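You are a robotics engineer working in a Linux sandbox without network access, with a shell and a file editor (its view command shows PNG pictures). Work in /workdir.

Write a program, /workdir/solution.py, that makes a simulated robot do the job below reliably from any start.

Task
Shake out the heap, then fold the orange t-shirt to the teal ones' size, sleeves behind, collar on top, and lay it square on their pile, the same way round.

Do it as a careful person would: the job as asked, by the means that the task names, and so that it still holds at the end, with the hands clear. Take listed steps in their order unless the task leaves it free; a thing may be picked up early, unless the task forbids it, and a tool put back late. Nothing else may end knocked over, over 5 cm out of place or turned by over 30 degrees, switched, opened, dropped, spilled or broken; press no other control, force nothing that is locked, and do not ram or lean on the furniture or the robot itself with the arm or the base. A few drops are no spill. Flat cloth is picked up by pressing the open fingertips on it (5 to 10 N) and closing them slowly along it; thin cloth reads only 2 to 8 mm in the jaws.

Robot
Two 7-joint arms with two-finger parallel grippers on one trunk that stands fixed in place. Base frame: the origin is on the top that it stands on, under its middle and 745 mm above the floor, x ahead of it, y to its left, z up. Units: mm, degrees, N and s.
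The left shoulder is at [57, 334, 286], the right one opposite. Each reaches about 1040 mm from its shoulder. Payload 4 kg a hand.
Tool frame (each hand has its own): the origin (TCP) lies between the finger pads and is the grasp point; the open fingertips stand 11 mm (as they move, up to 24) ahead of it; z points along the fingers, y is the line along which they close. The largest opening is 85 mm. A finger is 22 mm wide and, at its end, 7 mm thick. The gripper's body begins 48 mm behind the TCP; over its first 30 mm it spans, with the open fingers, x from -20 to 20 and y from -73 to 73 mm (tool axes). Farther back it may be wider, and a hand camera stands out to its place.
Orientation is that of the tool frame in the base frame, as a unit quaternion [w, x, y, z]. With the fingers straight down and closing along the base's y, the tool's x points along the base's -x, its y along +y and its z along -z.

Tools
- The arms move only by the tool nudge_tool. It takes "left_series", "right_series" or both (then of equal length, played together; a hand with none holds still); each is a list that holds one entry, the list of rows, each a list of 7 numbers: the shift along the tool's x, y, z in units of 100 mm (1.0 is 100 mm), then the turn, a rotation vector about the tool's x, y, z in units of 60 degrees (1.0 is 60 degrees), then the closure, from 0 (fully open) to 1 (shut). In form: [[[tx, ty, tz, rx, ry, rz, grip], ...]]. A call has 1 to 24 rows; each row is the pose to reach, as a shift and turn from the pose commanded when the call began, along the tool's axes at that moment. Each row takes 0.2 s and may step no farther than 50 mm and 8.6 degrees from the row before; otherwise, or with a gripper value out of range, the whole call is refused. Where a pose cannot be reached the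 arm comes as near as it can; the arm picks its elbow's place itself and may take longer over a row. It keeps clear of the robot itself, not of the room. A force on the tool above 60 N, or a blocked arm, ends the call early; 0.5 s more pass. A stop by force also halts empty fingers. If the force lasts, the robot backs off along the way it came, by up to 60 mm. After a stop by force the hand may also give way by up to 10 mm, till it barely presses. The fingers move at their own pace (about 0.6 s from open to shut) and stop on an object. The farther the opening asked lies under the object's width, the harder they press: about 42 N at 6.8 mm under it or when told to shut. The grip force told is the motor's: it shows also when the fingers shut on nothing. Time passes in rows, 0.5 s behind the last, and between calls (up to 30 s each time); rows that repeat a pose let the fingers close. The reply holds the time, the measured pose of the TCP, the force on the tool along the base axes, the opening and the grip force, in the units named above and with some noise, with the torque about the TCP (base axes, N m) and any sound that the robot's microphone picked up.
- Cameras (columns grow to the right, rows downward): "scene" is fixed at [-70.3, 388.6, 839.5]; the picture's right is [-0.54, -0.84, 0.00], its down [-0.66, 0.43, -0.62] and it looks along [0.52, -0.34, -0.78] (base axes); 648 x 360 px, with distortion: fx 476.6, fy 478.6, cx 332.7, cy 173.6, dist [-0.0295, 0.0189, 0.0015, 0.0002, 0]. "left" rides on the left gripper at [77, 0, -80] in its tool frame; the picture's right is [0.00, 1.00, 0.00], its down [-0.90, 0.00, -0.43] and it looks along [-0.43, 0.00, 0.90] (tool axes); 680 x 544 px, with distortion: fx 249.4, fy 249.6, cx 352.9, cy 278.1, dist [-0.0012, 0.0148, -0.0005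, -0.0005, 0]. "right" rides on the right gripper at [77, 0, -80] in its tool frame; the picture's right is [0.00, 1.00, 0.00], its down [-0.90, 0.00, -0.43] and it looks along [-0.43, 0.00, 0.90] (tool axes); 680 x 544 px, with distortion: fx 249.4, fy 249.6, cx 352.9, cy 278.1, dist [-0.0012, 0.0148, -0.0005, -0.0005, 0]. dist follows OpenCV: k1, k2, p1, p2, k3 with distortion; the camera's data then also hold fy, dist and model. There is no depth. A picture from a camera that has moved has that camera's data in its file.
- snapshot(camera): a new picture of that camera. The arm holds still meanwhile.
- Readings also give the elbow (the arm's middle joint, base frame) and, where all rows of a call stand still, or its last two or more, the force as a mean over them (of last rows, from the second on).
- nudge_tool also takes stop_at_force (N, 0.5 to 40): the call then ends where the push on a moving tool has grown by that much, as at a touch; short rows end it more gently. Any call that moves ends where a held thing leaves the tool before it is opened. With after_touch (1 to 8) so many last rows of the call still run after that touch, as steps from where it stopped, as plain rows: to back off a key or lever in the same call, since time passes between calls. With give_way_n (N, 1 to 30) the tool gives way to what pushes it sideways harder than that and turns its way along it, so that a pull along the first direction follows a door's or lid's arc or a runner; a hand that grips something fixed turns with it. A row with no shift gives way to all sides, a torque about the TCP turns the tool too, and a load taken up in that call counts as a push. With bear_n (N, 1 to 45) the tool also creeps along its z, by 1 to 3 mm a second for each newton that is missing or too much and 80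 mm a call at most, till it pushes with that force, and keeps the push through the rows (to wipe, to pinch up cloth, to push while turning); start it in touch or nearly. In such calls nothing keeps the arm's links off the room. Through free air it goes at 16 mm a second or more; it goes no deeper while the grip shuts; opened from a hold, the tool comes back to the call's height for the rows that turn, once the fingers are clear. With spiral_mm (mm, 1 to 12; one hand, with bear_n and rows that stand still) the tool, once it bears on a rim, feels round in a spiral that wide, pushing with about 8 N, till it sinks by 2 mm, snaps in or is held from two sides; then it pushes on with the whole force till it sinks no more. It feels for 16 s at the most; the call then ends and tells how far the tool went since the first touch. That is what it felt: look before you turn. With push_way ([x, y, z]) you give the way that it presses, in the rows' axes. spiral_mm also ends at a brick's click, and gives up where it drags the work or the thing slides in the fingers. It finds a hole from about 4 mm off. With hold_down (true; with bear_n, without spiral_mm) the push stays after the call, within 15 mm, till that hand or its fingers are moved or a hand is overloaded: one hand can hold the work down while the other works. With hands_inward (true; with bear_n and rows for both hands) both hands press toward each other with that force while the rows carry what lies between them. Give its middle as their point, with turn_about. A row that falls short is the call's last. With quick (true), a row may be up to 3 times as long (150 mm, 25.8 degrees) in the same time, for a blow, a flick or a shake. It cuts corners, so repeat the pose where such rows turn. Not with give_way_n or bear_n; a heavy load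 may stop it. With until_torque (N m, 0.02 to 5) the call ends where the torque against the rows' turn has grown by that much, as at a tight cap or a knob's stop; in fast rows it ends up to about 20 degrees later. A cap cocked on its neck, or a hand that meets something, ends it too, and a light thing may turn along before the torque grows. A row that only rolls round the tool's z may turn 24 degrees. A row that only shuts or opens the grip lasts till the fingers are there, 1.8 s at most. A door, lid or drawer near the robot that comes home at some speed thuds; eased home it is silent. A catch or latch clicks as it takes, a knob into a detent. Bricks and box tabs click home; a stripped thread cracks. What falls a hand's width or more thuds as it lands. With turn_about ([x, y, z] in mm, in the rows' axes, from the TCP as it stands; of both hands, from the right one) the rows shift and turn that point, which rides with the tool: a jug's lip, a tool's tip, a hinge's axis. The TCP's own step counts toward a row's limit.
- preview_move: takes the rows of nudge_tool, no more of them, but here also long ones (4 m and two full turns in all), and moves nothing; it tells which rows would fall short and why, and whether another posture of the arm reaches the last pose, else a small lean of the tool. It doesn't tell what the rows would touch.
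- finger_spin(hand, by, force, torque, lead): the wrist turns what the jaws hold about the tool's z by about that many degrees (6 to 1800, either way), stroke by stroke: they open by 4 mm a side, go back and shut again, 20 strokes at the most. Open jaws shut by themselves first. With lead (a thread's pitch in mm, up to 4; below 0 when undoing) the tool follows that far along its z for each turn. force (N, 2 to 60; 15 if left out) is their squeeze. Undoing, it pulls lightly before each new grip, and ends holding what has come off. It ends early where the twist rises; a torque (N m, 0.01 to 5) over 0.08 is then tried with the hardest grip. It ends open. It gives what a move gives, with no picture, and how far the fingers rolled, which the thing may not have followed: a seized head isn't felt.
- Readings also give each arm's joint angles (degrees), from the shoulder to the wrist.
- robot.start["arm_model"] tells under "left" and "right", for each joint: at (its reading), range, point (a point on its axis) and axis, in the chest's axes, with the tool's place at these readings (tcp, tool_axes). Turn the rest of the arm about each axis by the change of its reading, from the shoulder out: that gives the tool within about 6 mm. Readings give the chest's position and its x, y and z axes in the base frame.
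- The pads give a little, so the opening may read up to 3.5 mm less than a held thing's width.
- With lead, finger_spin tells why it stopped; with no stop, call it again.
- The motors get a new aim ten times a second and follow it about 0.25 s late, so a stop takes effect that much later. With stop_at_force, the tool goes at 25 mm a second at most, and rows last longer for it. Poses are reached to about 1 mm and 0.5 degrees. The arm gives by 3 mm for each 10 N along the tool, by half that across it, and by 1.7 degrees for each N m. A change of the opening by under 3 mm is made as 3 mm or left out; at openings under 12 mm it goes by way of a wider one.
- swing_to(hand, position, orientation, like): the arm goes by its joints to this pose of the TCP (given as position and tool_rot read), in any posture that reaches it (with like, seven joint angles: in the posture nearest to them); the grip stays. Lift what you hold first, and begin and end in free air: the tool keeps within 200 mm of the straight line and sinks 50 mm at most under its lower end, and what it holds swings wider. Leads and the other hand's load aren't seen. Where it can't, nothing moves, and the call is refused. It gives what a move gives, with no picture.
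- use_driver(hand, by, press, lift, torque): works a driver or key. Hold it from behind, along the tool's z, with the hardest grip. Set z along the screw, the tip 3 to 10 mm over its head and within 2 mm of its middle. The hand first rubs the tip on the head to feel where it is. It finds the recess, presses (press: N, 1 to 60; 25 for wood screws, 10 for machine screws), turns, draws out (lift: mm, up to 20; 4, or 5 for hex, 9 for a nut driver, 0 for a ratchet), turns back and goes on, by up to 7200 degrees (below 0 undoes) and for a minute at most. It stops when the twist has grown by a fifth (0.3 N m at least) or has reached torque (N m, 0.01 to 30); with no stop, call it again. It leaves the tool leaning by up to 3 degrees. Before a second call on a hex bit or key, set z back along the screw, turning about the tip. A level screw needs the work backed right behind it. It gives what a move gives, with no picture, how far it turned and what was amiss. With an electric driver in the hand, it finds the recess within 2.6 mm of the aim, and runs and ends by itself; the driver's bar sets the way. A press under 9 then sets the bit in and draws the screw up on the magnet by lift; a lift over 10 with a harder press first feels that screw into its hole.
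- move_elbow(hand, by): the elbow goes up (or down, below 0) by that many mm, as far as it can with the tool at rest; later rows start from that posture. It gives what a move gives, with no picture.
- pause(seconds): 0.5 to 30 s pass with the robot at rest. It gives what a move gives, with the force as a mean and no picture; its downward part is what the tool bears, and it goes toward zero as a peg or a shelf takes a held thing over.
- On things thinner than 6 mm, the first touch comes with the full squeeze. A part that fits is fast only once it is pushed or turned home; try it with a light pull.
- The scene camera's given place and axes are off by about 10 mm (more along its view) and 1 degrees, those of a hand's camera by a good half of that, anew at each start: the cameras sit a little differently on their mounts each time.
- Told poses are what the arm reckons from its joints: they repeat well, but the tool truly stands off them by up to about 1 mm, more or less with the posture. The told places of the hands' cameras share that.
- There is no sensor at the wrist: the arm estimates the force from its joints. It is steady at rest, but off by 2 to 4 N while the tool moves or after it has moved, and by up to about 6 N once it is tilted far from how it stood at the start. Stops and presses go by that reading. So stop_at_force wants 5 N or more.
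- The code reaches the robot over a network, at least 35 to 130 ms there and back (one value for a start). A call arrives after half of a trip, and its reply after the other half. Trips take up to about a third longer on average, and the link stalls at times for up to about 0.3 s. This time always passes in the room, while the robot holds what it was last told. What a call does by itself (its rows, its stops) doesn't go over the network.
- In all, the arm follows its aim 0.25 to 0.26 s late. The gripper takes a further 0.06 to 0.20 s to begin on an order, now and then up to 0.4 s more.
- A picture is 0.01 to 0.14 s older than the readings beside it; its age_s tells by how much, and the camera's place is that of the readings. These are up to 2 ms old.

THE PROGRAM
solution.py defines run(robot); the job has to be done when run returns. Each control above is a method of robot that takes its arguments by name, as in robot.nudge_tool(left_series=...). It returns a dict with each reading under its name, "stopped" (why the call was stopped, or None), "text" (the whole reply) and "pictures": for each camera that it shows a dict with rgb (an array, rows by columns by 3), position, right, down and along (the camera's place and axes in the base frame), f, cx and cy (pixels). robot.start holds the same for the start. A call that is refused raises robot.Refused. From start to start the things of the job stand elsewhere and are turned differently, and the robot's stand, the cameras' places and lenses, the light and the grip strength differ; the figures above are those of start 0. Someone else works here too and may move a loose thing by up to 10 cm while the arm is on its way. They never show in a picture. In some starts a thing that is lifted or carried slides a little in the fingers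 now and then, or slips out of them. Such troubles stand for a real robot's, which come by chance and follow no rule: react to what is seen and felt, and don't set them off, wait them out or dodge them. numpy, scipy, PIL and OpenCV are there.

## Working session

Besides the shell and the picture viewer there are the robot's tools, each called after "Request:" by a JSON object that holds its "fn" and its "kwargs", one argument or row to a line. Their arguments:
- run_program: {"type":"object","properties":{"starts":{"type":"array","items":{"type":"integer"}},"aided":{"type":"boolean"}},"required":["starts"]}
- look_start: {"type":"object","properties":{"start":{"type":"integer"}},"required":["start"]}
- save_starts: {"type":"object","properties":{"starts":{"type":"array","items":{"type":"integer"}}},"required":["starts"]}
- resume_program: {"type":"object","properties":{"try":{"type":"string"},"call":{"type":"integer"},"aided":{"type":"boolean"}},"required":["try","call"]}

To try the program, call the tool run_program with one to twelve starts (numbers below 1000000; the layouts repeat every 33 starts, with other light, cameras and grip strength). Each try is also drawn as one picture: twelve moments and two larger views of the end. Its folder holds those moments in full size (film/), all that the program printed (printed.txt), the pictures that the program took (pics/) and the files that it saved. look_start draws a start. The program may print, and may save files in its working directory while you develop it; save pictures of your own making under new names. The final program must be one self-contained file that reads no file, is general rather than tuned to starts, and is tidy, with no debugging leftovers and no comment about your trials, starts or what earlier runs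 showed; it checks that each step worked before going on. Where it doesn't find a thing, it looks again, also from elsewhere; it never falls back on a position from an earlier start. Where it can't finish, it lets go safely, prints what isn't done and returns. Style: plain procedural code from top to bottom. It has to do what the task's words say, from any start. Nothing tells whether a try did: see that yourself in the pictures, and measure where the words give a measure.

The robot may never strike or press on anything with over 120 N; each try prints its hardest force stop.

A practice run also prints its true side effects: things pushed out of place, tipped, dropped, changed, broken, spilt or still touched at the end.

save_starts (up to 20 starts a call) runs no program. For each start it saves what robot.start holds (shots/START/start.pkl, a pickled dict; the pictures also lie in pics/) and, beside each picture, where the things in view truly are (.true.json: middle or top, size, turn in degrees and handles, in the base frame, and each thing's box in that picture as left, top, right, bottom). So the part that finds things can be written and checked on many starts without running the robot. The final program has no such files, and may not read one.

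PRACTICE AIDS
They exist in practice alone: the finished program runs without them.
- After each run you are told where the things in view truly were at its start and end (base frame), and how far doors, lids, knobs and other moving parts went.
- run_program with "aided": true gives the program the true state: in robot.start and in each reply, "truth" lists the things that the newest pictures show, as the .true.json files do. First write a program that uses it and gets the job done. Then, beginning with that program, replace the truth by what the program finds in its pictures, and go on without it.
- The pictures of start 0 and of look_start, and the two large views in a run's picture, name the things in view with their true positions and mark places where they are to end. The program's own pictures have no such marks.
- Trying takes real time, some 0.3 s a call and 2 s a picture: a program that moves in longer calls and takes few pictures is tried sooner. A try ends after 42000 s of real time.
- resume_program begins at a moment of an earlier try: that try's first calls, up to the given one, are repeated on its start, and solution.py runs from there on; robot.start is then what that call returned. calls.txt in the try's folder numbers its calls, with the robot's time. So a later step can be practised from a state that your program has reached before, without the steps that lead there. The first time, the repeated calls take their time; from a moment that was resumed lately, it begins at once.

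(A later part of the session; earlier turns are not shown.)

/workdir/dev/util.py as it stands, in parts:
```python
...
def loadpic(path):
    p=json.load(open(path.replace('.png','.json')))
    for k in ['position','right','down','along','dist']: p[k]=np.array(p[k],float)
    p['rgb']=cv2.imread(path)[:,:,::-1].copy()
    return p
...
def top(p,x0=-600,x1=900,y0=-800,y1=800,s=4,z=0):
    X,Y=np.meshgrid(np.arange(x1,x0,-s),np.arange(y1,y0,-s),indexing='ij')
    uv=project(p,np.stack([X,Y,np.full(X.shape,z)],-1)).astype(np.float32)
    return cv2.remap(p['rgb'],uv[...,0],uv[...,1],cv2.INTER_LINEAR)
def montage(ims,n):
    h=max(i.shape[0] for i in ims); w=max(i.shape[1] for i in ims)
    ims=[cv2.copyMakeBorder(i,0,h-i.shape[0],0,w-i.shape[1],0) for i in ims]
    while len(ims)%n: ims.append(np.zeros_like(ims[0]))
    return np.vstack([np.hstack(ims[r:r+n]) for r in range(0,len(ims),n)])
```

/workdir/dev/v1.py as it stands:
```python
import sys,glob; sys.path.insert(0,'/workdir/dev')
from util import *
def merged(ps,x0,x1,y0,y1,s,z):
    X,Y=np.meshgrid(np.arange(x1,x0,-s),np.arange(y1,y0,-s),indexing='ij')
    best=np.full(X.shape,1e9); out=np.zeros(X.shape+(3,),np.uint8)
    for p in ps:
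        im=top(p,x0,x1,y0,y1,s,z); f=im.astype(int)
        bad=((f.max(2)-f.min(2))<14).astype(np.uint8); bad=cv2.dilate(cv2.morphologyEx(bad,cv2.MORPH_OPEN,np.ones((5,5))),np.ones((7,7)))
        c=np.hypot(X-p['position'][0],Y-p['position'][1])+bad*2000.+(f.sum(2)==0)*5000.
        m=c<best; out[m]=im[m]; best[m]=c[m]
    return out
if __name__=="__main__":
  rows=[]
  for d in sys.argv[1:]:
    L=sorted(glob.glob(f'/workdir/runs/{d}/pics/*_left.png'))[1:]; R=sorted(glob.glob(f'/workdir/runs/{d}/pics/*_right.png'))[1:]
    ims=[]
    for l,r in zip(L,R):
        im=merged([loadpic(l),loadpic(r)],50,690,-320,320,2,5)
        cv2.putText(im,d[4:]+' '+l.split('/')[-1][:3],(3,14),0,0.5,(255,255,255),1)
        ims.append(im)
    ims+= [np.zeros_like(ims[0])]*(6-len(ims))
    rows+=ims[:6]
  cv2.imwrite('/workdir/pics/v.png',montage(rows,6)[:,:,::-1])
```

View /workdir/pics/va.png

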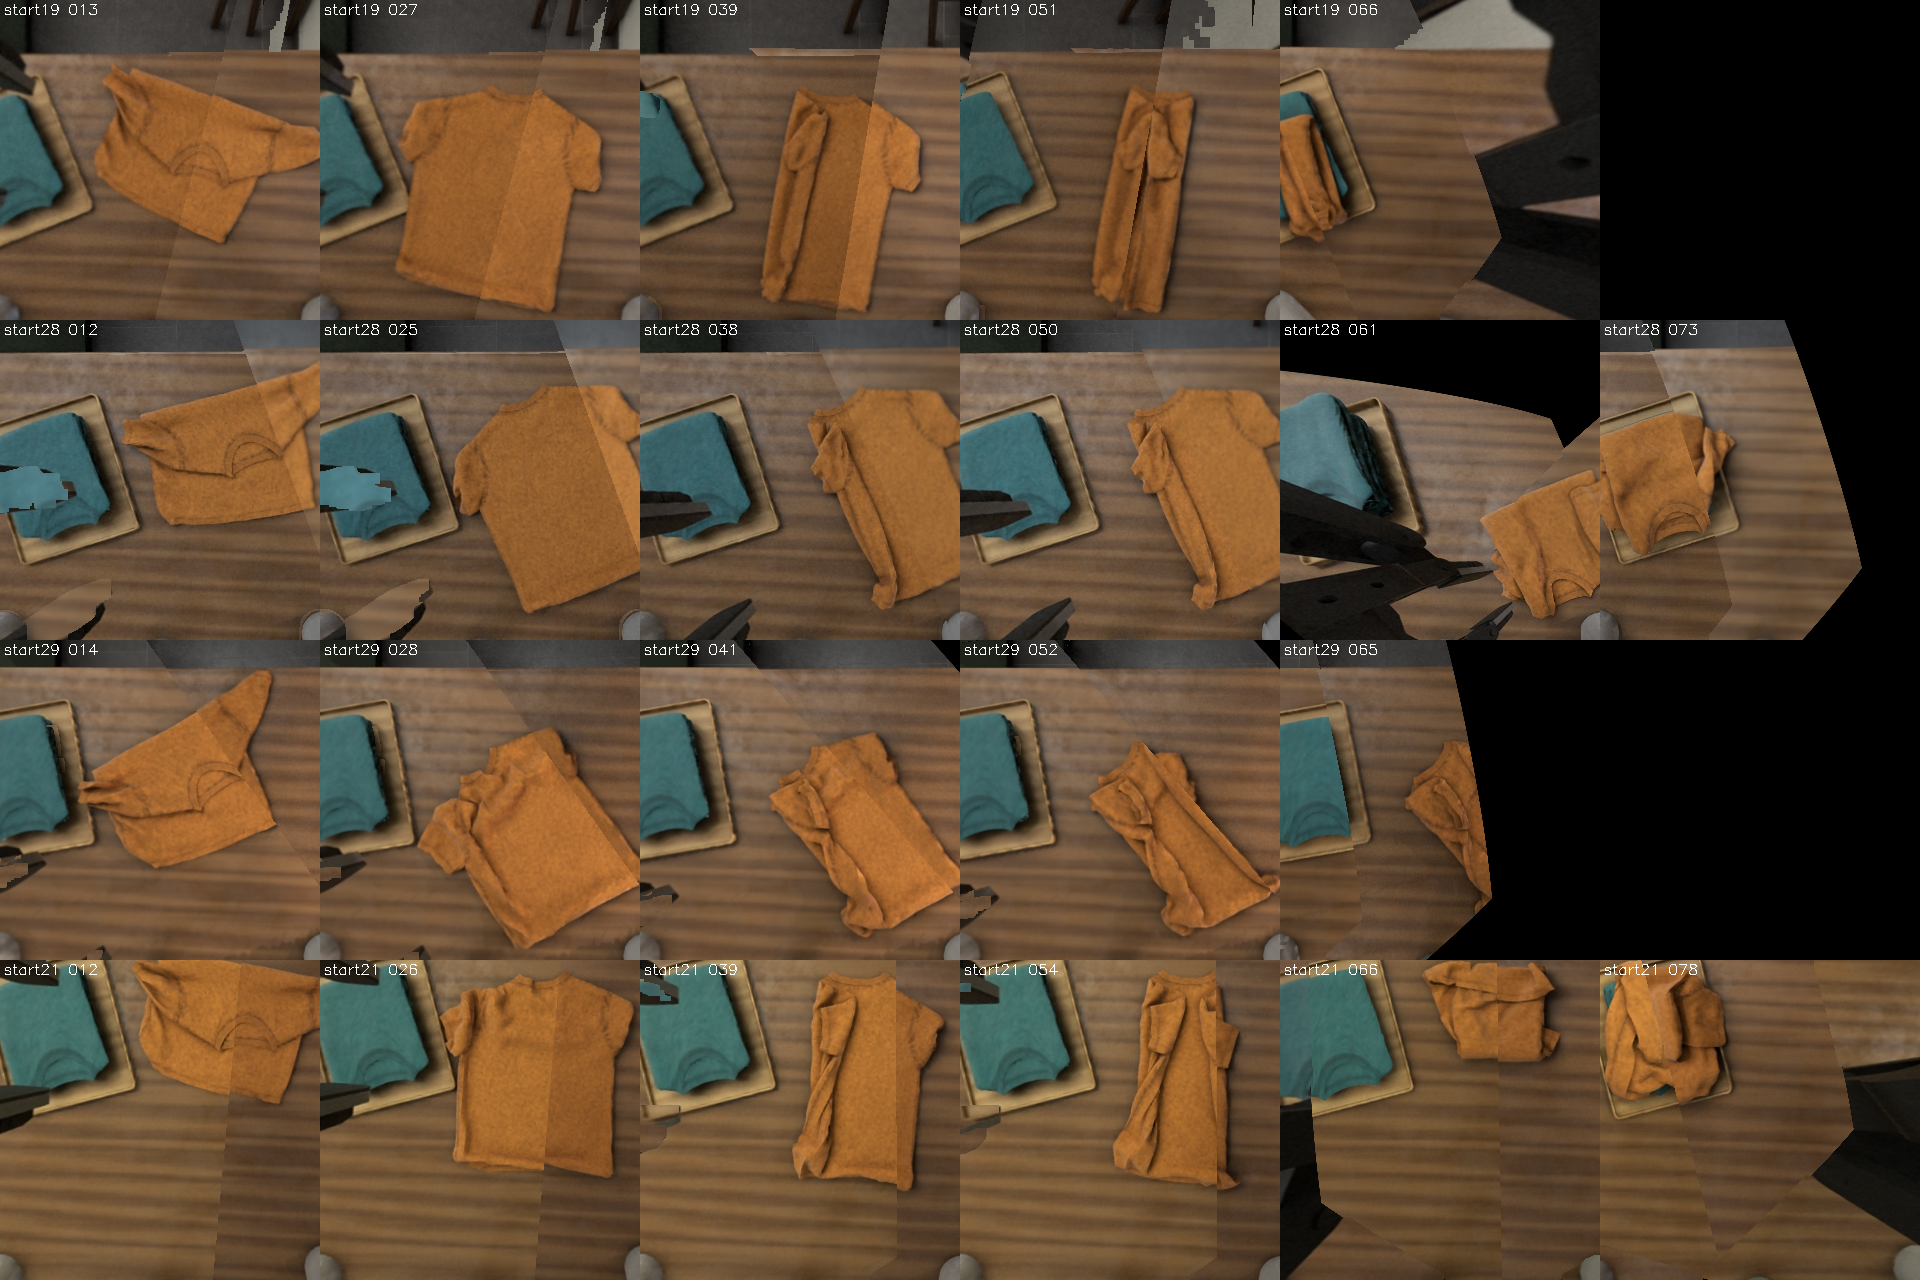

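View /workdir/pics/vb.png

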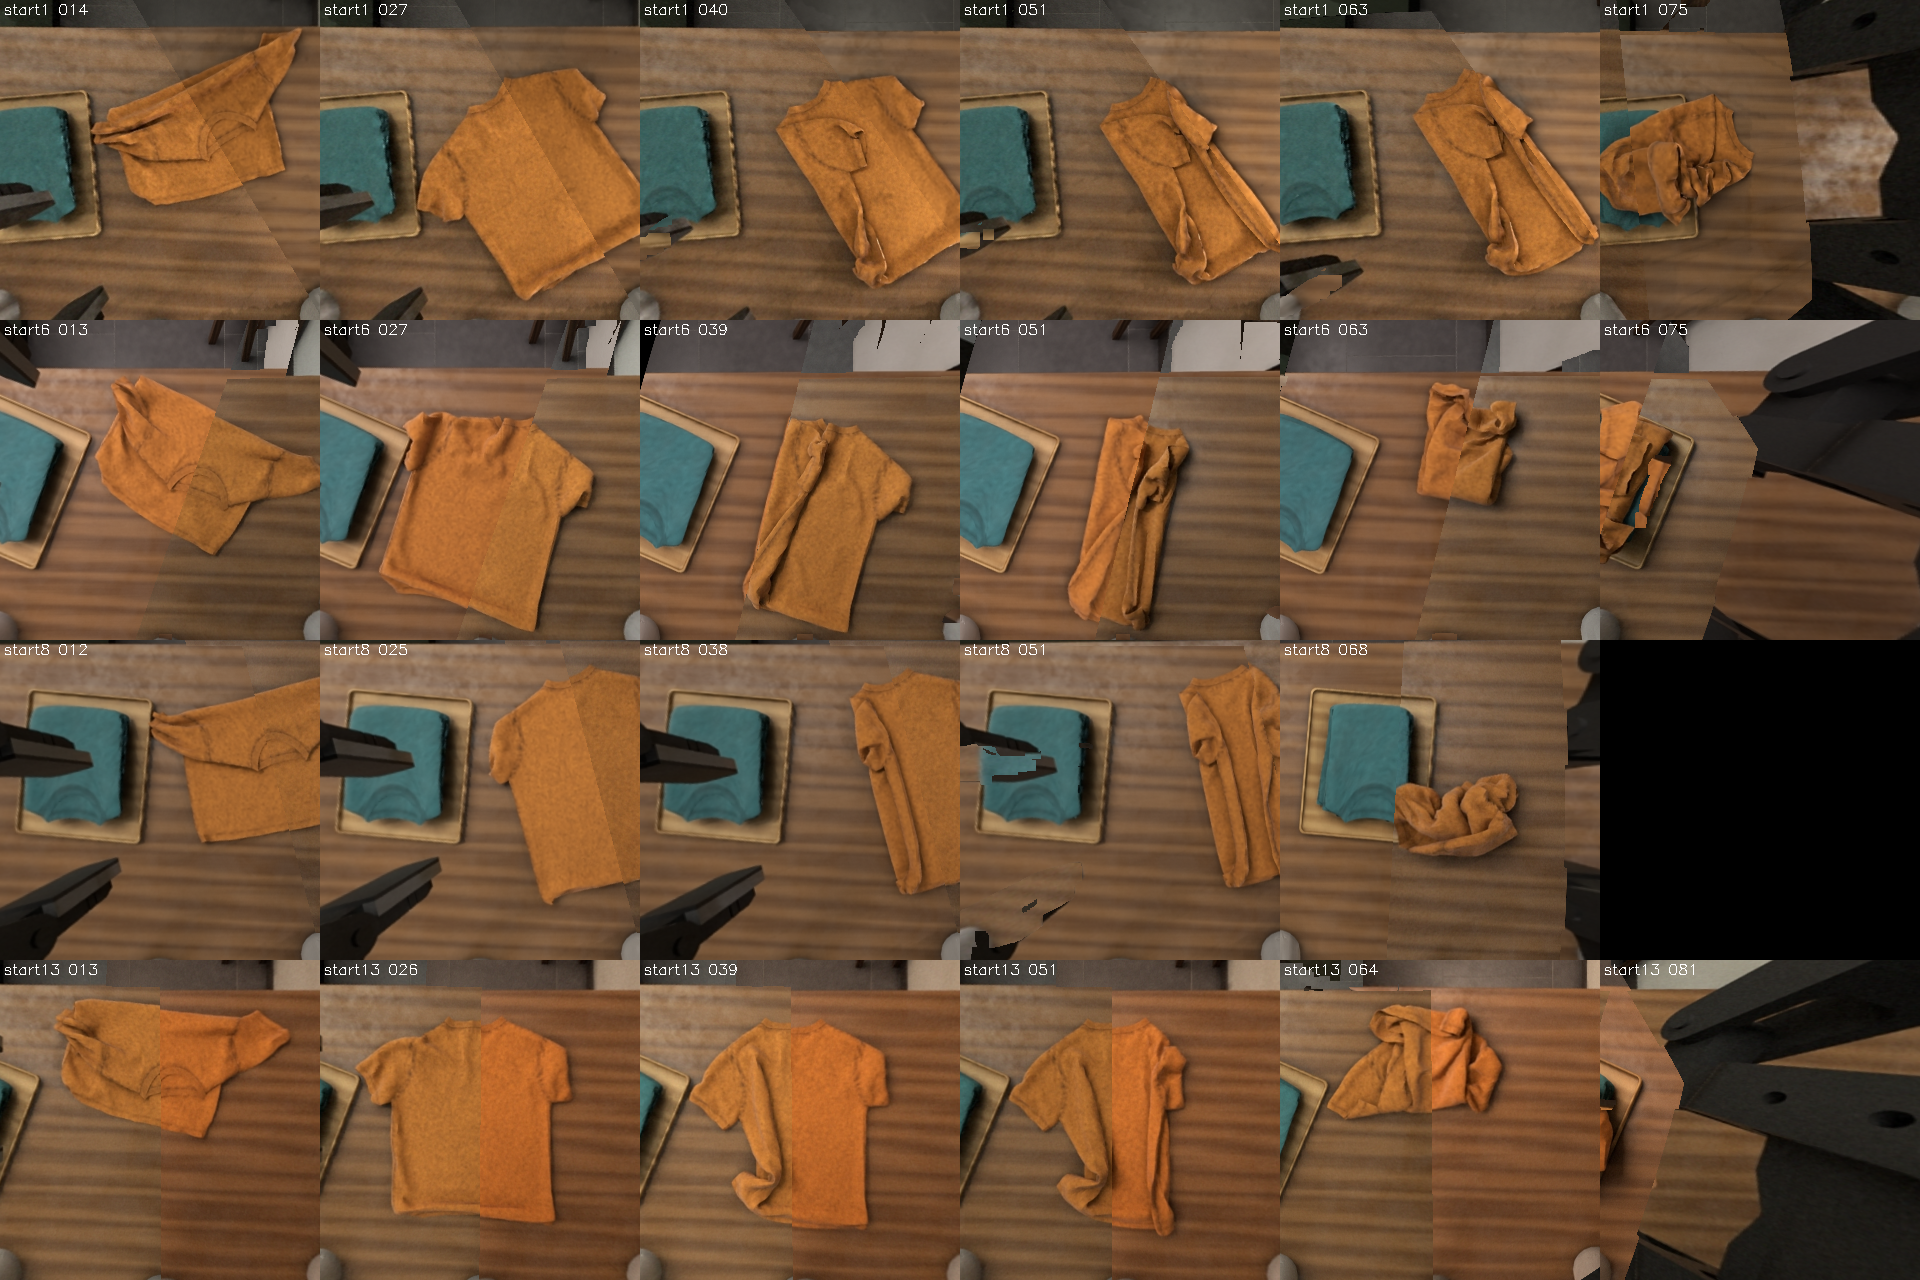

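View /workdir/pics/vc.png

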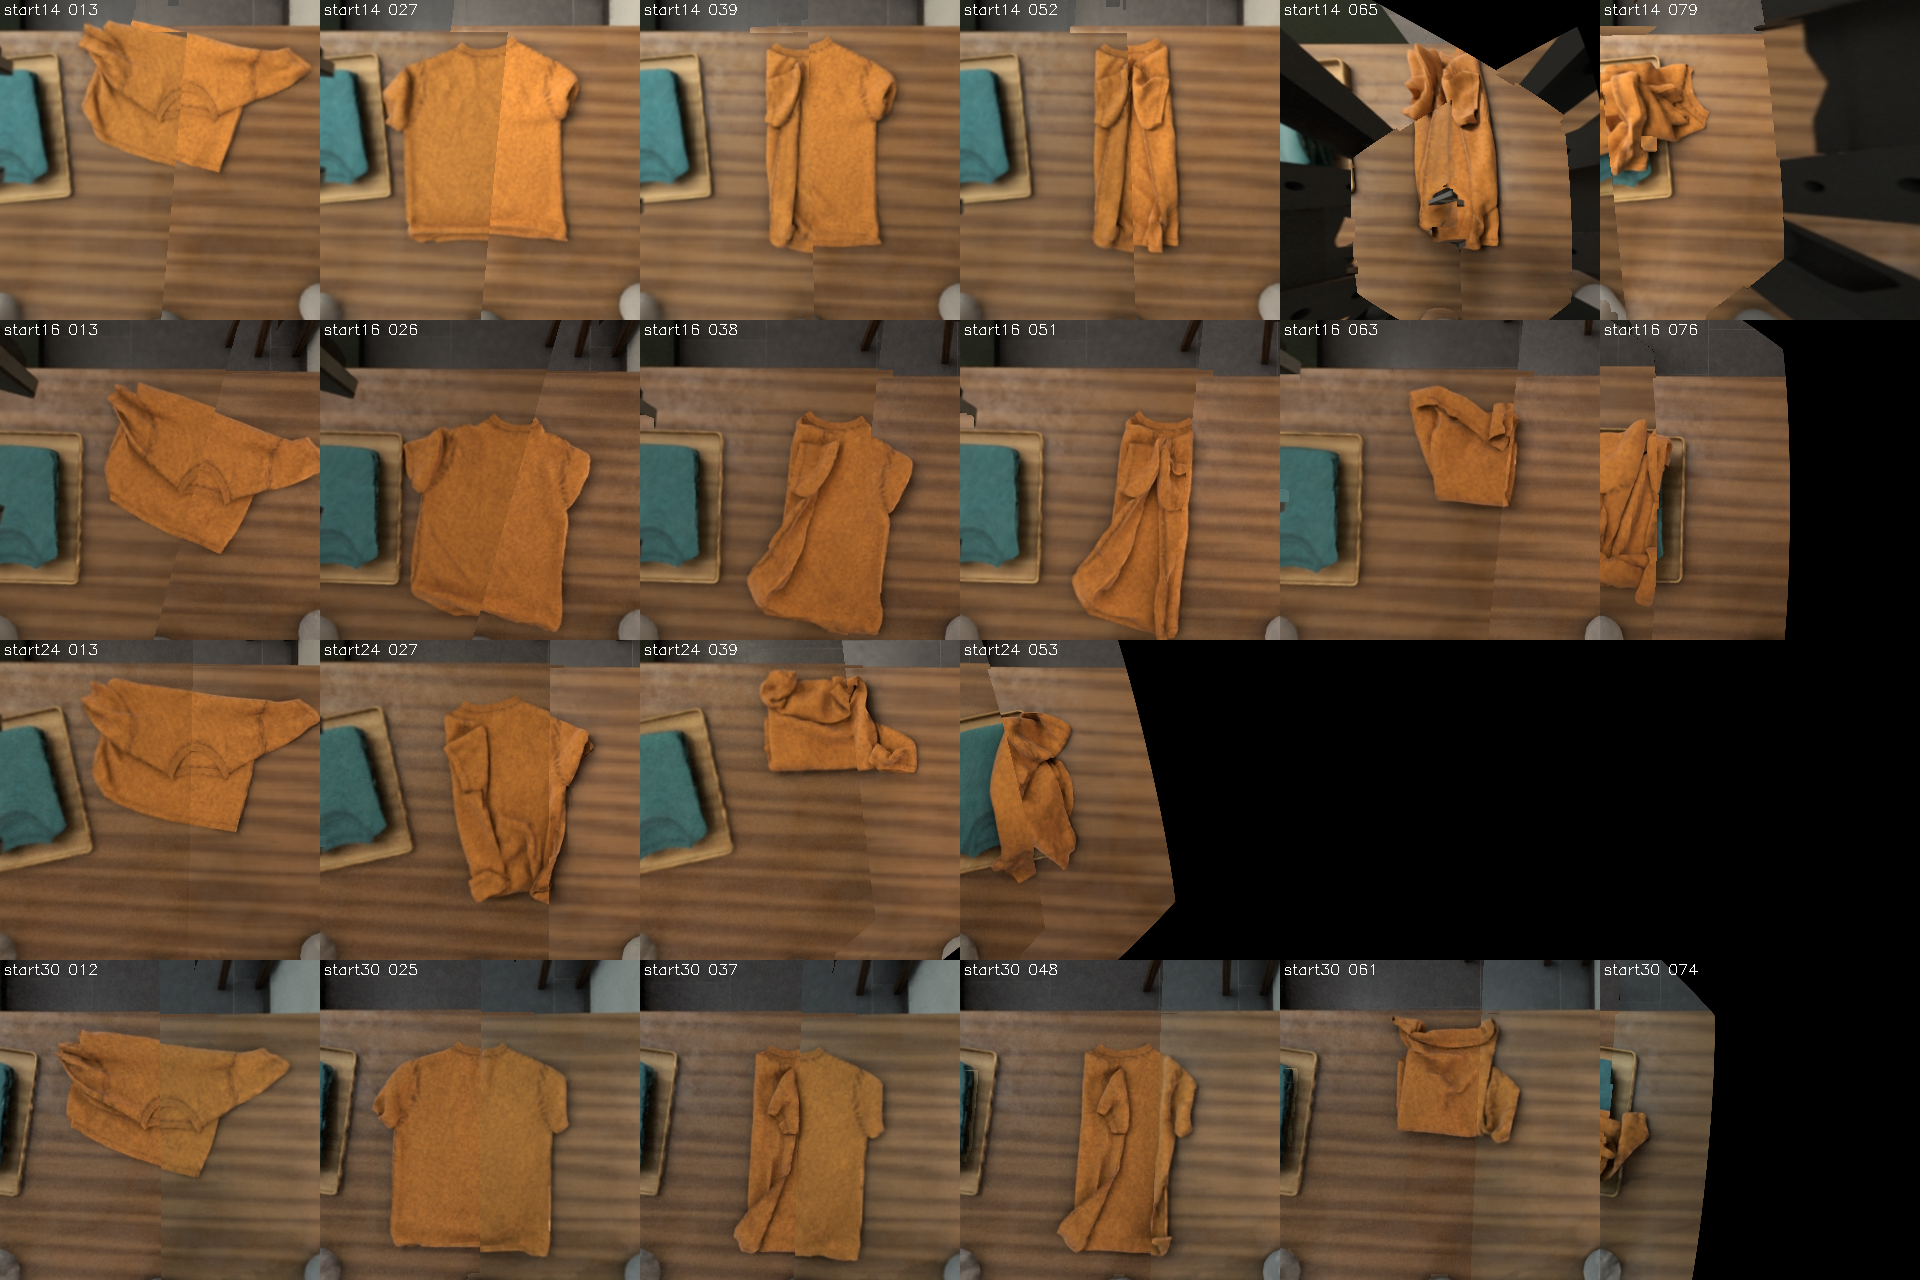

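```bash
cd /workdir
cat dev/t1.py; python3 -c "
import json
L=json.load(open('dev/layouts.json'))
for k,o in L.items(): print(k,{a:(b if not isinstance(b,list) else [round(x) if not isinstance(x,list) else 0 for x in b]) for a,b in o.items() if a!='sleeves'})
"; ls shots/22 shots/22/pics; python3 -c "
import pickle,json
s=pickle.load(open('shots/22/start.pkl','rb'))
print(s.keys()); 
for h in ('left','right'):
  m=s['arm_model'][h]; print(m if not isinstance(m,dict) else json.dumps(m,default=str))
"; cat shots/22/pics/*scene*.true.json | tr -d ' \n' | cut -c1-2500
```

```text
import sys; sys.path.insert(0,'dev')
from util import *
exec(open('dev/lib1.py').read()+open('dev/plan.py').read())
L=json.load(open('dev/layouts.json')); ims=[]
sh=np.array([(-158,0),(-158,240),(-185,215),(-240,290),(-132,375),(-55,415),(55,415),(132,375),(240,290),(185,215),(158,240),(158,0)])[:,::-1]-[207,0]
for i,o in sorted(L.items(),key=lambda kv:kv[1]['a']):
    o['front']-=45
    S['table']=(o['a'],o['front'],o['left'],o['left']-1090); S['pile']=(np.array(o['tray']),o['yaw']-90)
    t=time.time(); c,a,cost=flat_room(); t=time.time()-t
    im=np.zeros((170,290,3),np.uint8); u=unit(o['a']); v=unit(o['a']+90)
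    px=lambda p:(int((o['left']+30-np.dot(p,v))/4),int((o['front']+50-np.dot(p,u))/4))
    cv2.rectangle(im,(7,12),(282,217),(50,80,120),-1)
    e=unit(o['yaw']); f=unit(o['yaw']+90)
    for k,col in((0,(100,170,200)),(30,(150,150,0))): cv2.fillPoly(im,[np.array([px(o['tray']+e*(125-k)*s+f*(145-k)*t) for s,t in [(1,1),(1,-1),(-1,-1),(-1,1)]])],col)
    for p in [(0,0),(60,330),(60,-330)]: cv2.circle(im,px(p),12,(255,255,255),-1)
    cv2.polylines(im,[np.array([px(c+p[0]*unit(a)+p[1]*unit(a+90)) for p in sh])],True,(0,128,255),2)
    cv2.putText(im,f'{i} {a:.0f} {cost:.0f}',(140,165),0,0.55,(0,255,255),2); ims.append(im)
print(t); cv2.imwrite('pics/v.png',montage(ims[:30],5))
0 {'a': -45, 'front': 390.0, 'left': 725.0, 'tray': [471, 215], 'yaw': 70.0, 'heap': [182, 73], 'ends': [0, 0]}
1 {'a': 0, 'front': 645.0, 'left': 580.0, 'tray': [353, 257], 'yaw': 95.0, 'heap': [367, -41], 'ends': [0, 0]}
2 {'a': -45, 'front': 490.0, 'left': 615.0, 'tray': [417, 50], 'yaw': 24.0, 'heap': [200, -153], 'ends': [0, 0]}
3 {'a': -45, 'front': 515.0, 'left': 620.0, 'tray': [435, 61], 'yaw': 64.0, 'heap': [185, -140], 'ends': [0, 0]}
4 {'a': -45, 'front': 490.0, 'left': 735.0, 'tray': [455, 135], 'yaw': 33.0, 'heap': [237, -49], 'ends': [0, 0]}
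5 {'a': -45, 'front': 475.0, 'left': 630.0, 'tray': [436, 113], 'yaw': 72.0, 'heap': [133, -128], 'ends': [0, 0]}
6 {'a': 0, 'front': 600.0, 'left': 585.0, 'tray': [371, 303], 'yaw': 67.0, 'heap': [373, -40], 'ends': [0, 0]}
7 {'a': -45, 'front': 445.0, 'left': 715.0, 'tray': [417, 191], 'yaw': 61.0, 'heap': [228, -39], 'ends': [0, 0]}
8 {'a': 0, 'front': 690.0, 'left': 430.0, 'tray': [439, 149], 'yaw': 85.0, 'heap': [430, -153], 'ends': [0, 0]}
9 {'a': 0, 'front': 545.0, 'left': 575.0, 'tray': [316, 314], 'yaw': 96.0, 'heap': [252, 31], 'ends': [0, 0]}
10 {'a': 0, 'front': 550.0, 'left': 635.0, 'tray': [282, 316], 'yaw': 85.0, 'heap': [217, 94], 'ends': [0, 0]}
11 {'a': -45, 'front': 550.0, 'left': 685.0, 'tray': [545, 73], 'yaw': 63.0, 'heap': [268, -88], 'ends': [0, 0]}
12 {'a': 0, 'front': 595.0, 'left': 415.0, 'tray': [306, 170], 'yaw': 104.0, 'heap': [245, -120], 'ends': [0, 0]}
13 {'a': 0, 'front': 655.0, 'left': 620.0, 'tray': [363, 409], 'yaw': 69.0, 'heap': [385, 89], 'ends': [0, 0]}
14 {'a': 0, 'front': 690.0, 'left': 575.0, 'tray': [437, 314], 'yaw': 95.0, 'heap': [360, -17], 'ends': [0, 0]}
15 {'a': -45, 'front': 570.0, 'left': 555.0, 'tray': [390, 2], 'yaw': 25.0, 'heap': [202, -194], 'ends': [0, 0]}
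16 {'a': 0, 'front': 595.0, 'left': 510.0, 'tray': [318, 286], 'yaw': 89.0, 'heap': [283, -30], 'ends': [0, 0]}
17 {'a': -45, 'front': 545.0, 'left': 670.0, 'tray': [494, 101], 'yaw': 71.0, 'heap': [261, -87], 'ends': [0, 0]}
18 {'a': 0, 'front': 545.0, 'left': 620.0, 'tray': [308, 356], 'yaw': 118.0, 'heap': [286, 80], 'ends': [0, 0]}
19 {'a': 0, 'front': 600.0, 'left': 555.0, 'tray': [368, 298], 'yaw': 111.0, 'heap': [358, -44], 'ends': [0, 0]}
20 {'a': 0, 'front': 500.0, 'left': 640.0, 'tray': [277, 350], 'yaw': 89.0, 'heap': [236, 29], 'ends': [0, 0]}
21 {'a': 0, 'front': 760.0, 'left': 480.0, 'tray': [546, 206], 'yaw': 104.0, 'heap': [456, -146], 'ends': [0, 0]}
22 {'a': -45, 'front': 445.0, 'left': 525.0, 'tray': [376, 3], 'yaw': 39.0, 'heap': [159, -158], 'ends': [0, 0]}
23 {'a': -45, 'front': 495.0, 'left': 550.0, 'tray': [400, 37], 'yaw': 50.0, 'heap': [166, -194], 'ends': [0, 0]}
24 {'a': 0, 'front': 650.0, 'left': 575.0, 'tray': [384, 281], 'yaw': 102.0, 'heap': [422, -30], 'ends': [0, 0]}
25 {'a': -45, 'front': 495.0, 'left': 730.0, 'tray': [470, 174], 'yaw': 43.0, 'heap': [250, -95], 'ends': [0, 0]}
26 {'a': 0, 'front': 590.0, 'left': 535.0, 'tray': [317, 280], 'yaw': 117.0, 'heap': [334, -103], 'ends': [0, 0]}
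27 {'a': 0, 'front': 560.0, 'left': 560.0, 'tray': [307, 342], 'yaw': 68.0, 'heap': [297, 41], 'ends': [0, 0]}
28 {'a': 0, 'front': 640.0, 'left': 470.0, 'tray': [377, 204], 'yaw': 107.0, 'heap': [393, -122], 'ends': [0, 0]}
29 {'a': 0, 'front': 640.0, 'left': 540.0, 'tray': [406, 278], 'yaw': 100.0, 'heap': [397, -99], 'ends': [0, 0]}
30 {'a': 0, 'front': 590.0, 'left': 630.0, 'tray': [376, 388], 'yaw': 82.0, 'heap': [315, 13], 'ends': [0, 0]}
31 {'a': 0, 'front': 600.0, 'left': 625.0, 'tray': [314, 351], 'yaw': 97.0, 'heap': [320, 101], 'ends': [0, 0]}
32 {'a': -45, 'front': 390.0, 'left': 740.0, 'tray': [453, 275], 'yaw': 38.0, 'heap': [186, 88], 'ends': [0, 0]}
shots/22:
pics
start.pkl

shots/22/pics:
000_left.json
000_left.png
000_left.true.json
000_right.json
000_right.png
000_right.true.json
000_scene.json
000_scene.png
000_scene.true.json
dict_keys(['stopped', 'text', 'time', 'left_position', 'left_tool_rot', 'left_wrist_force', 'left_wrist_torque', 'left_finger_gap', 'left_gripper_force', 'left_joint angles', 'left_elbow', 'right_position', 'right_tool_rot', 'right_wrist_force', 'right_wrist_torque', 'right_finger_gap', 'right_gripper_force', 'right_joint angles', 'right_elbow', 'chest position', 'chest axes', 'pictures', 'arm_model'])
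{"at": [37.01, 39.1, -22.57, 50.09, 14.03, 92.94, 125.85], "range": [[-175.0, 175.0], [-126.0, 126.0], [-175.0, 175.0], [2.0, 145.0], [-175.0, 175.0], [-117.0, 117.0], [-175.0, 175.0]], "point": [[60.0, 330.0, -128.3], [63.2, 334.3, 0.0], [173.0, 259.5, 163.3], [273.9, 176.1, 328.1], [390.8, 3.8, 340.3], [452.6, -82.1, 345.7], [452.4, -82.1, 178.3]], "axis": [[0.0, 0.0, -1.0], [0.6019, 0.7985, 0.0], [0.5036, -0.3796, 0.776], [0.7937, 0.5581, -0.2421], [0.5848, -0.8095, 0.0512], [0.8106, 0.5856, 0.0001], [0.0, 0.0001, -1.0]], "slides": [false, false, false, false, false, false, false], "tcp": [452.4, -82.1, 36.2], "tool_axes": [[-1.0, 0.0, 0.0], [0.0, 1.0, 0.0001], [0.0, 0.0001, -1.0]]}
{"at": [-25.2, 24.02, 17.52, 84.62, -7.37, 72.37, -136.4], "range": [[-175.0, 175.0], [-126.0, 126.0], [-175.0, 175.0], [2.0, 145.0], [-175.0, 175.0], [-117.0, 117.0], [-175.0, 175.0]], "point": [[60.0, -330.0, -128.3], [57.7, -334.9, 0.0], [132.5, -377.1, 192.2], [214.1, -408.8, 383.6], [362.5, -540.9, 320.1], [435.8, -610.3, 288.2], [436.2, -610.5, 120.8]], "axis": [[0.0, 0.0, 1.0], [0.4258, 0.9048, 0.0], [-0.3683, 0.1733, -0.9134], [0.6548, 0.7458, -0.1225], [-0.6916, 0.6566, 0.3009], [0.6885, 0.7252, -0.0002], [-0.0014, 0.0016, 1.0]], "slides": [false, false, false, false, false, false, false], "tcp": [436.4, -610.7, -21.3], "tool_axes": [[-1.0, -0.0015, -0.0014], [-0.0015, 1.0, -0.0016], [0.0014, -0.0016, -1.0]]}
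{"time_s":0.0,"things":[{"name":"oranget-shirt","centre":[159.0,-158.0,31.0],"corners":[[55.0,-140.0,1.0],[190.0,-279.0,19.0],[242.0,-195.0,74.0],[166.0,-32.0,2.0]],"top_z":101.0,"own_corners":[[191.0,-168.0,8.0],[175.0,-147.0,1.0],[165.0,-54.0,1.0],[119.0,-254.0,2.0]],"lies_open":0.22,"neck":[113.0,-145.0,2.0],"box":[361,201,467,269]},{"name":"foldedtealt-shirt","centre":[371.0,1.0,36.0],"size":[189.0,229.0,21.0],"yaw":40.0,"tilt":0,"foot_top_z":[26.0,47.0],"box":[446,257,578,363]},{"name":"foldedtealt-shirt","centre":[382.0,9.0,15.0],"size":[189.0,229.0,21.0],"yaw":37.0,"tilt":0,"foot_top_z":[3.0,27.0],"box":[445,319,577,363]},{"name":"linentray","centre":[376.0,3.0,6.0],"size":[250.0,290.0,12.0],"yaw":39.0,"tilt":0,"foot_top_z":[0.0,12.0],"box":[417,248,605,363]}]}
```

```bash
cd /workdir; cat > dev/v2.py <<'E'
import sys,glob; sys.path.insert(0,'/workdir/dev')
from util import *
ims=[]
for s in sys.argv[1:]:
    ps=[loadpic(glob.glob(f'/workdir/shots/{s}/pics/*{c}.png')[0]) for c in ('scene','left','right')]
    X,Y=np.meshgrid(np.arange(800,-700,-3),np.arange(750,-750,-3),indexing='ij')
    best=np.full(X.shape,1e9); out=np.zeros(X.shape+(3,),np.uint8)
    for p in ps:
        im=top(p,-700,800,-750,750,3,0); f=im.astype(int)
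        bad=((f.max(2)-f.min(2))<14)
        c=np.hypot(X-p['position'][0],Y-p['position'][1])/p['position'][2]+bad*5.+(f.sum(2)==0)*50.
        m=c<best; out[m]=im[m]; best[m]=c[m]
    for x,y in ((0,0),(60,330),(60,-330)): cv2.circle(out,((750-y)//3,(800-x)//3),15,(255,0,0),1)
    cv2.putText(out,s,(3,18),0,0.7,(255,255,255),2); ims.append(out)
cv2.imwrite('/workdir/pics/v.png',montage(ims,4)[:,:,::-1])
E
python3 dev/v2.py 22 15 2 0 5 7 20 32
```

```text
(no output)
```

View /workdir/pics/v.png

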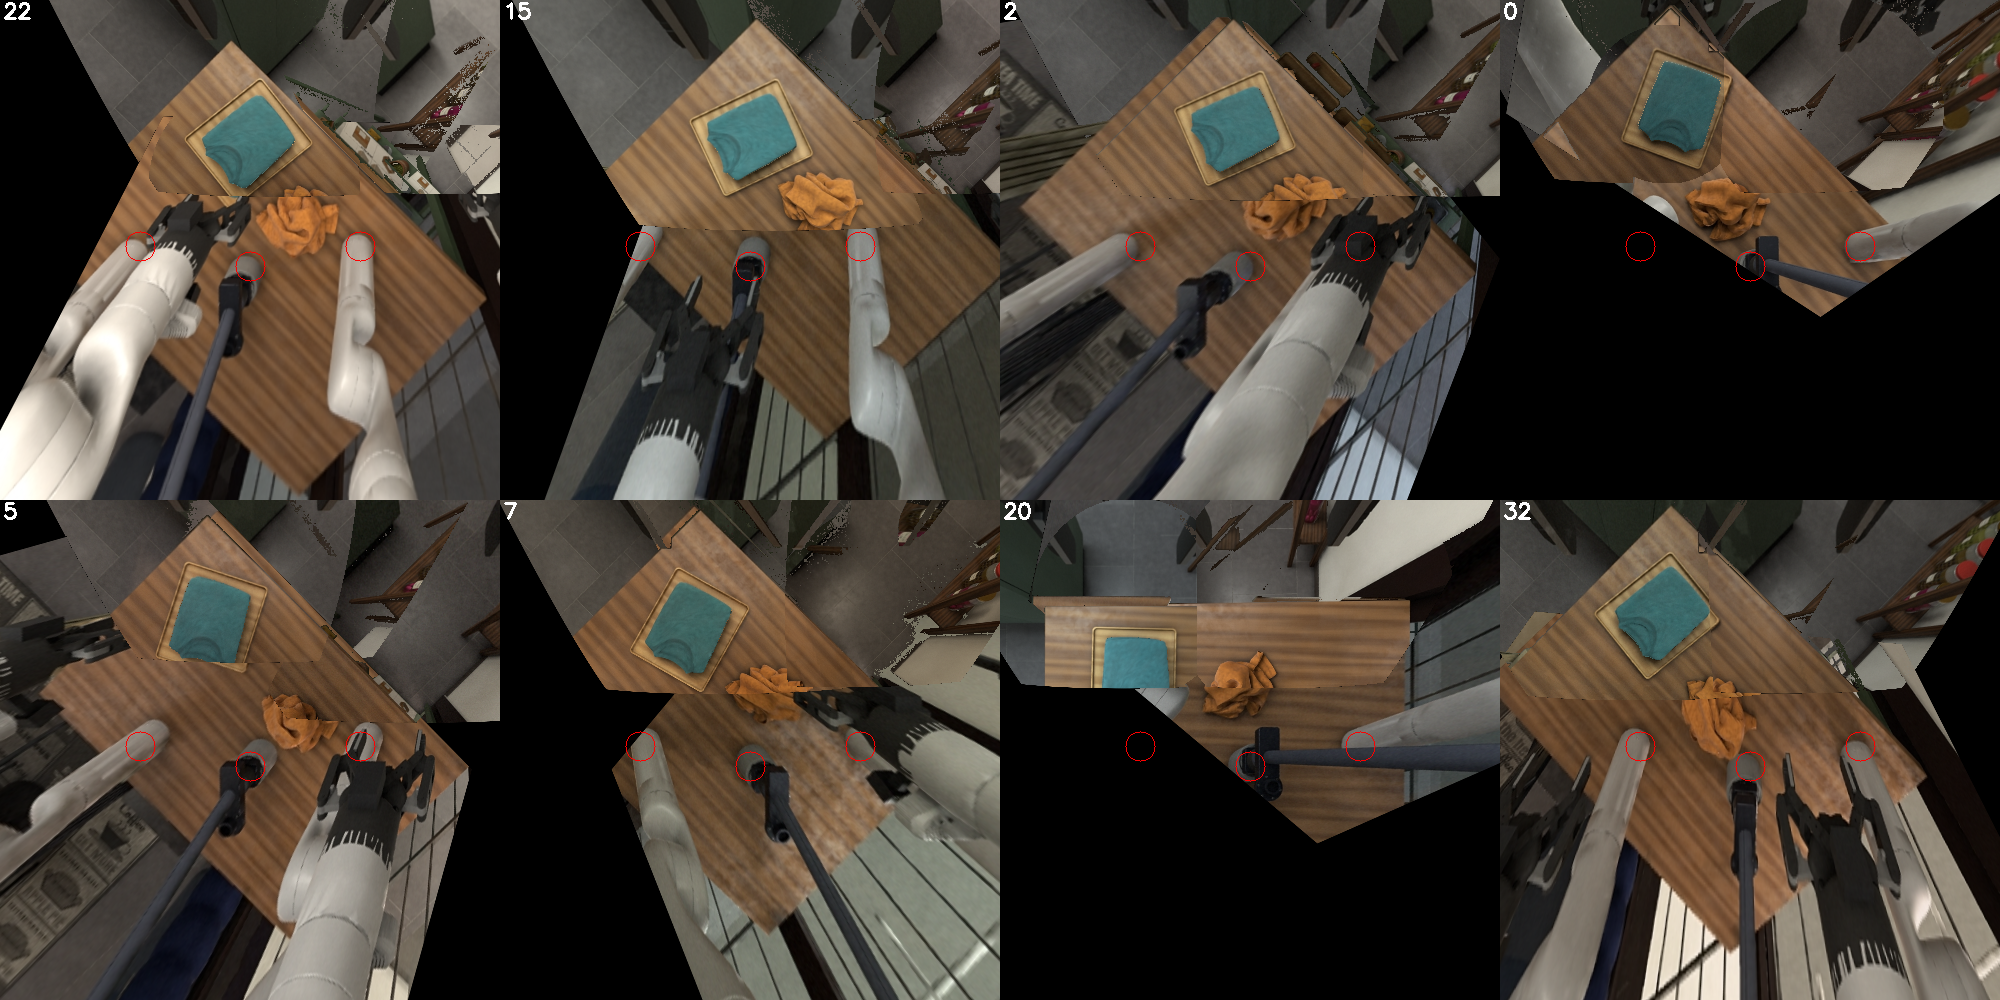

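```bash
cd /workdir; cut -c1-330 runs/009_start14/printed.txt; cut -c1-200 runs/009_start28/printed.txt | tail -8; ls runs/009_start28/film; python3 - <<'E'
import sys,glob; sys.path.insert(0,'dev')
from util import *
fs=['009_start19/pics/061_scene','009_start19/pics/066_left','009_start19/pics/067_right','009_start28/pics/061_left','009_start28/pics/073_left','009_start28/pics/074_right']
ims=[cv2.imread('runs/'+f+'.png') for f in fs]
cv2.imwrite('pics/v.png',montage(ims,3))
E
```

```text
14 {'side': 'root', 'W': 170, 'h': 25, 'fin': 'X', 'd': 115}
sleeves t=18 real 1729 [4.5, 3.5] [8.5, 5.1] [4.0, 3.5] 0.59 38.0
hem t=40 real 2557 [3.5, 4.0] [10.4, 4.1] [3.2, 4.0] 0.84 38.0
flat [[-14.0, -140.0], [14.0, 140.0], [308.0, 194.0], [248.0, -164.0]] 388.0
side t=53 real 2862 [6.1, 6.1] [14.2, 4.7] [4.0, 6.1] 0.61 42.0
side t=71 real 3196 [2.9, 3.2] [7.7, 3.0] [2.9, 3.2] 0.44 42.0
   !! ['stopped in row 3 (right hand): the held thing left the tool; the commanded pose is now the measured one']
   !! ["left hand out of reach, approached as far as the arm can: row 7 (row 7: the arm would meet the robot's body; short by 11.0 mm and 0.0 degrees)"]
half t=87 real 3480 [2.9, 0.0] [8.0, 8.0] [2.9, 0.0] 0.44 44.0
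  preview look 0 strain 0 left hand would fall short: row 1, 2, 3, 4 (row 1: the arm would meet the robot's body; short by 66.0 mm and 0.0 degrees; another posture of the arm reaches the last pose
  preview look 1 strain 0 left hand would fall short: row 1, 2, 4 (row 1: the arm would meet the robot's body; short by 70.0 mm and 42.0 degrees; another posture of the arm reaches the last pose)
  preview look 2 strain 0 left hand would fall short: row 1, 2, 3, 4 (row 1: the arm would meet the robot's body; short by 66.0 mm and 0.0 degrees; another posture of the arm reaches the last pose
   !! ["left hand out of reach, approached as far as the arm can: row 1 (row 1: the arm would meet the robot's body; short by 66.0 mm and 0.0 degrees)"]
  preview carry 0 strain 0 left hand would fall short: row 1, 2 (row 1: the arm would meet the robot's body; short by 12.0 mm and 22.0 degrees; another posture of the arm reaches the last pose)
  preview carry 1 strain 4 left hand would fall short: row 1, 2, 3 (row 1: the arm would meet the robot's body; short by 12.0 mm and 22.0 degrees; another posture of the arm reaches the last pose)

  preview carry 2 strain 0 left hand would fall short: row 1, 2, 3, 4, 7 (row 1: the arm would meet the robot's body; short by 12.0 mm and 67.0 degrees; another posture of the arm reaches the last 
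   !! ["left hand out of reach, approached as far as the arm can: row 1 (row 1: the arm would meet the robot's body; short by 6.0 mm and 11.0 degrees)"]
carry t=103 real 3806 [4.8, 2.9] [10.0, 5.3] [4.8, 2.9] 0.32 99.0
END [[-49, 98], [-11, -198], [119, -176], [61, 97], [-68, -46], [-14, 106], [112, -111], [12, -157], [62, -183]]
   !! ['the right upper arm leant on something, up to 34 N', 'hardest press of base, trunk or arm so far: 50 N', 'stops so far: 4', 'stopped in row 2 (right hand): the arm was blocked; the commanded p
   !! ['hardest press of base, trunk or arm so far: 50 N', 'stops so far: 4']
   !! ['hardest press of base, trunk or arm so far: 50 N', 'stops so far: 4']
   !! ['hardest press of base, trunk or arm so far: 50 N', 'stops so far: 4']
   !! ['hardest press of base, trunk or arm so far: 50 N', 'stops so far: 4']
carry t=101 real 3820 [12.3, 7.5] [12.5, 25.5] [11.6, 7.2] 0.33 98.0
   !! ['hardest press of base, trunk or arm so far: 50 N', 'stops so far: 4']
END [[-104, 87], [-86, -83], [88, -120], [95, 94], [-38, -73], [-35, 119], [-8, 122], [49, -133], [-99, 15]]
00_0s.png
01_13s.png
02_13s.png
03_28s.png
04_35s.png
05_49s.png
06_54s.png
07_62s.png
08_79s.png
09_93s.png
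10_99s.png
11_104s.png
```

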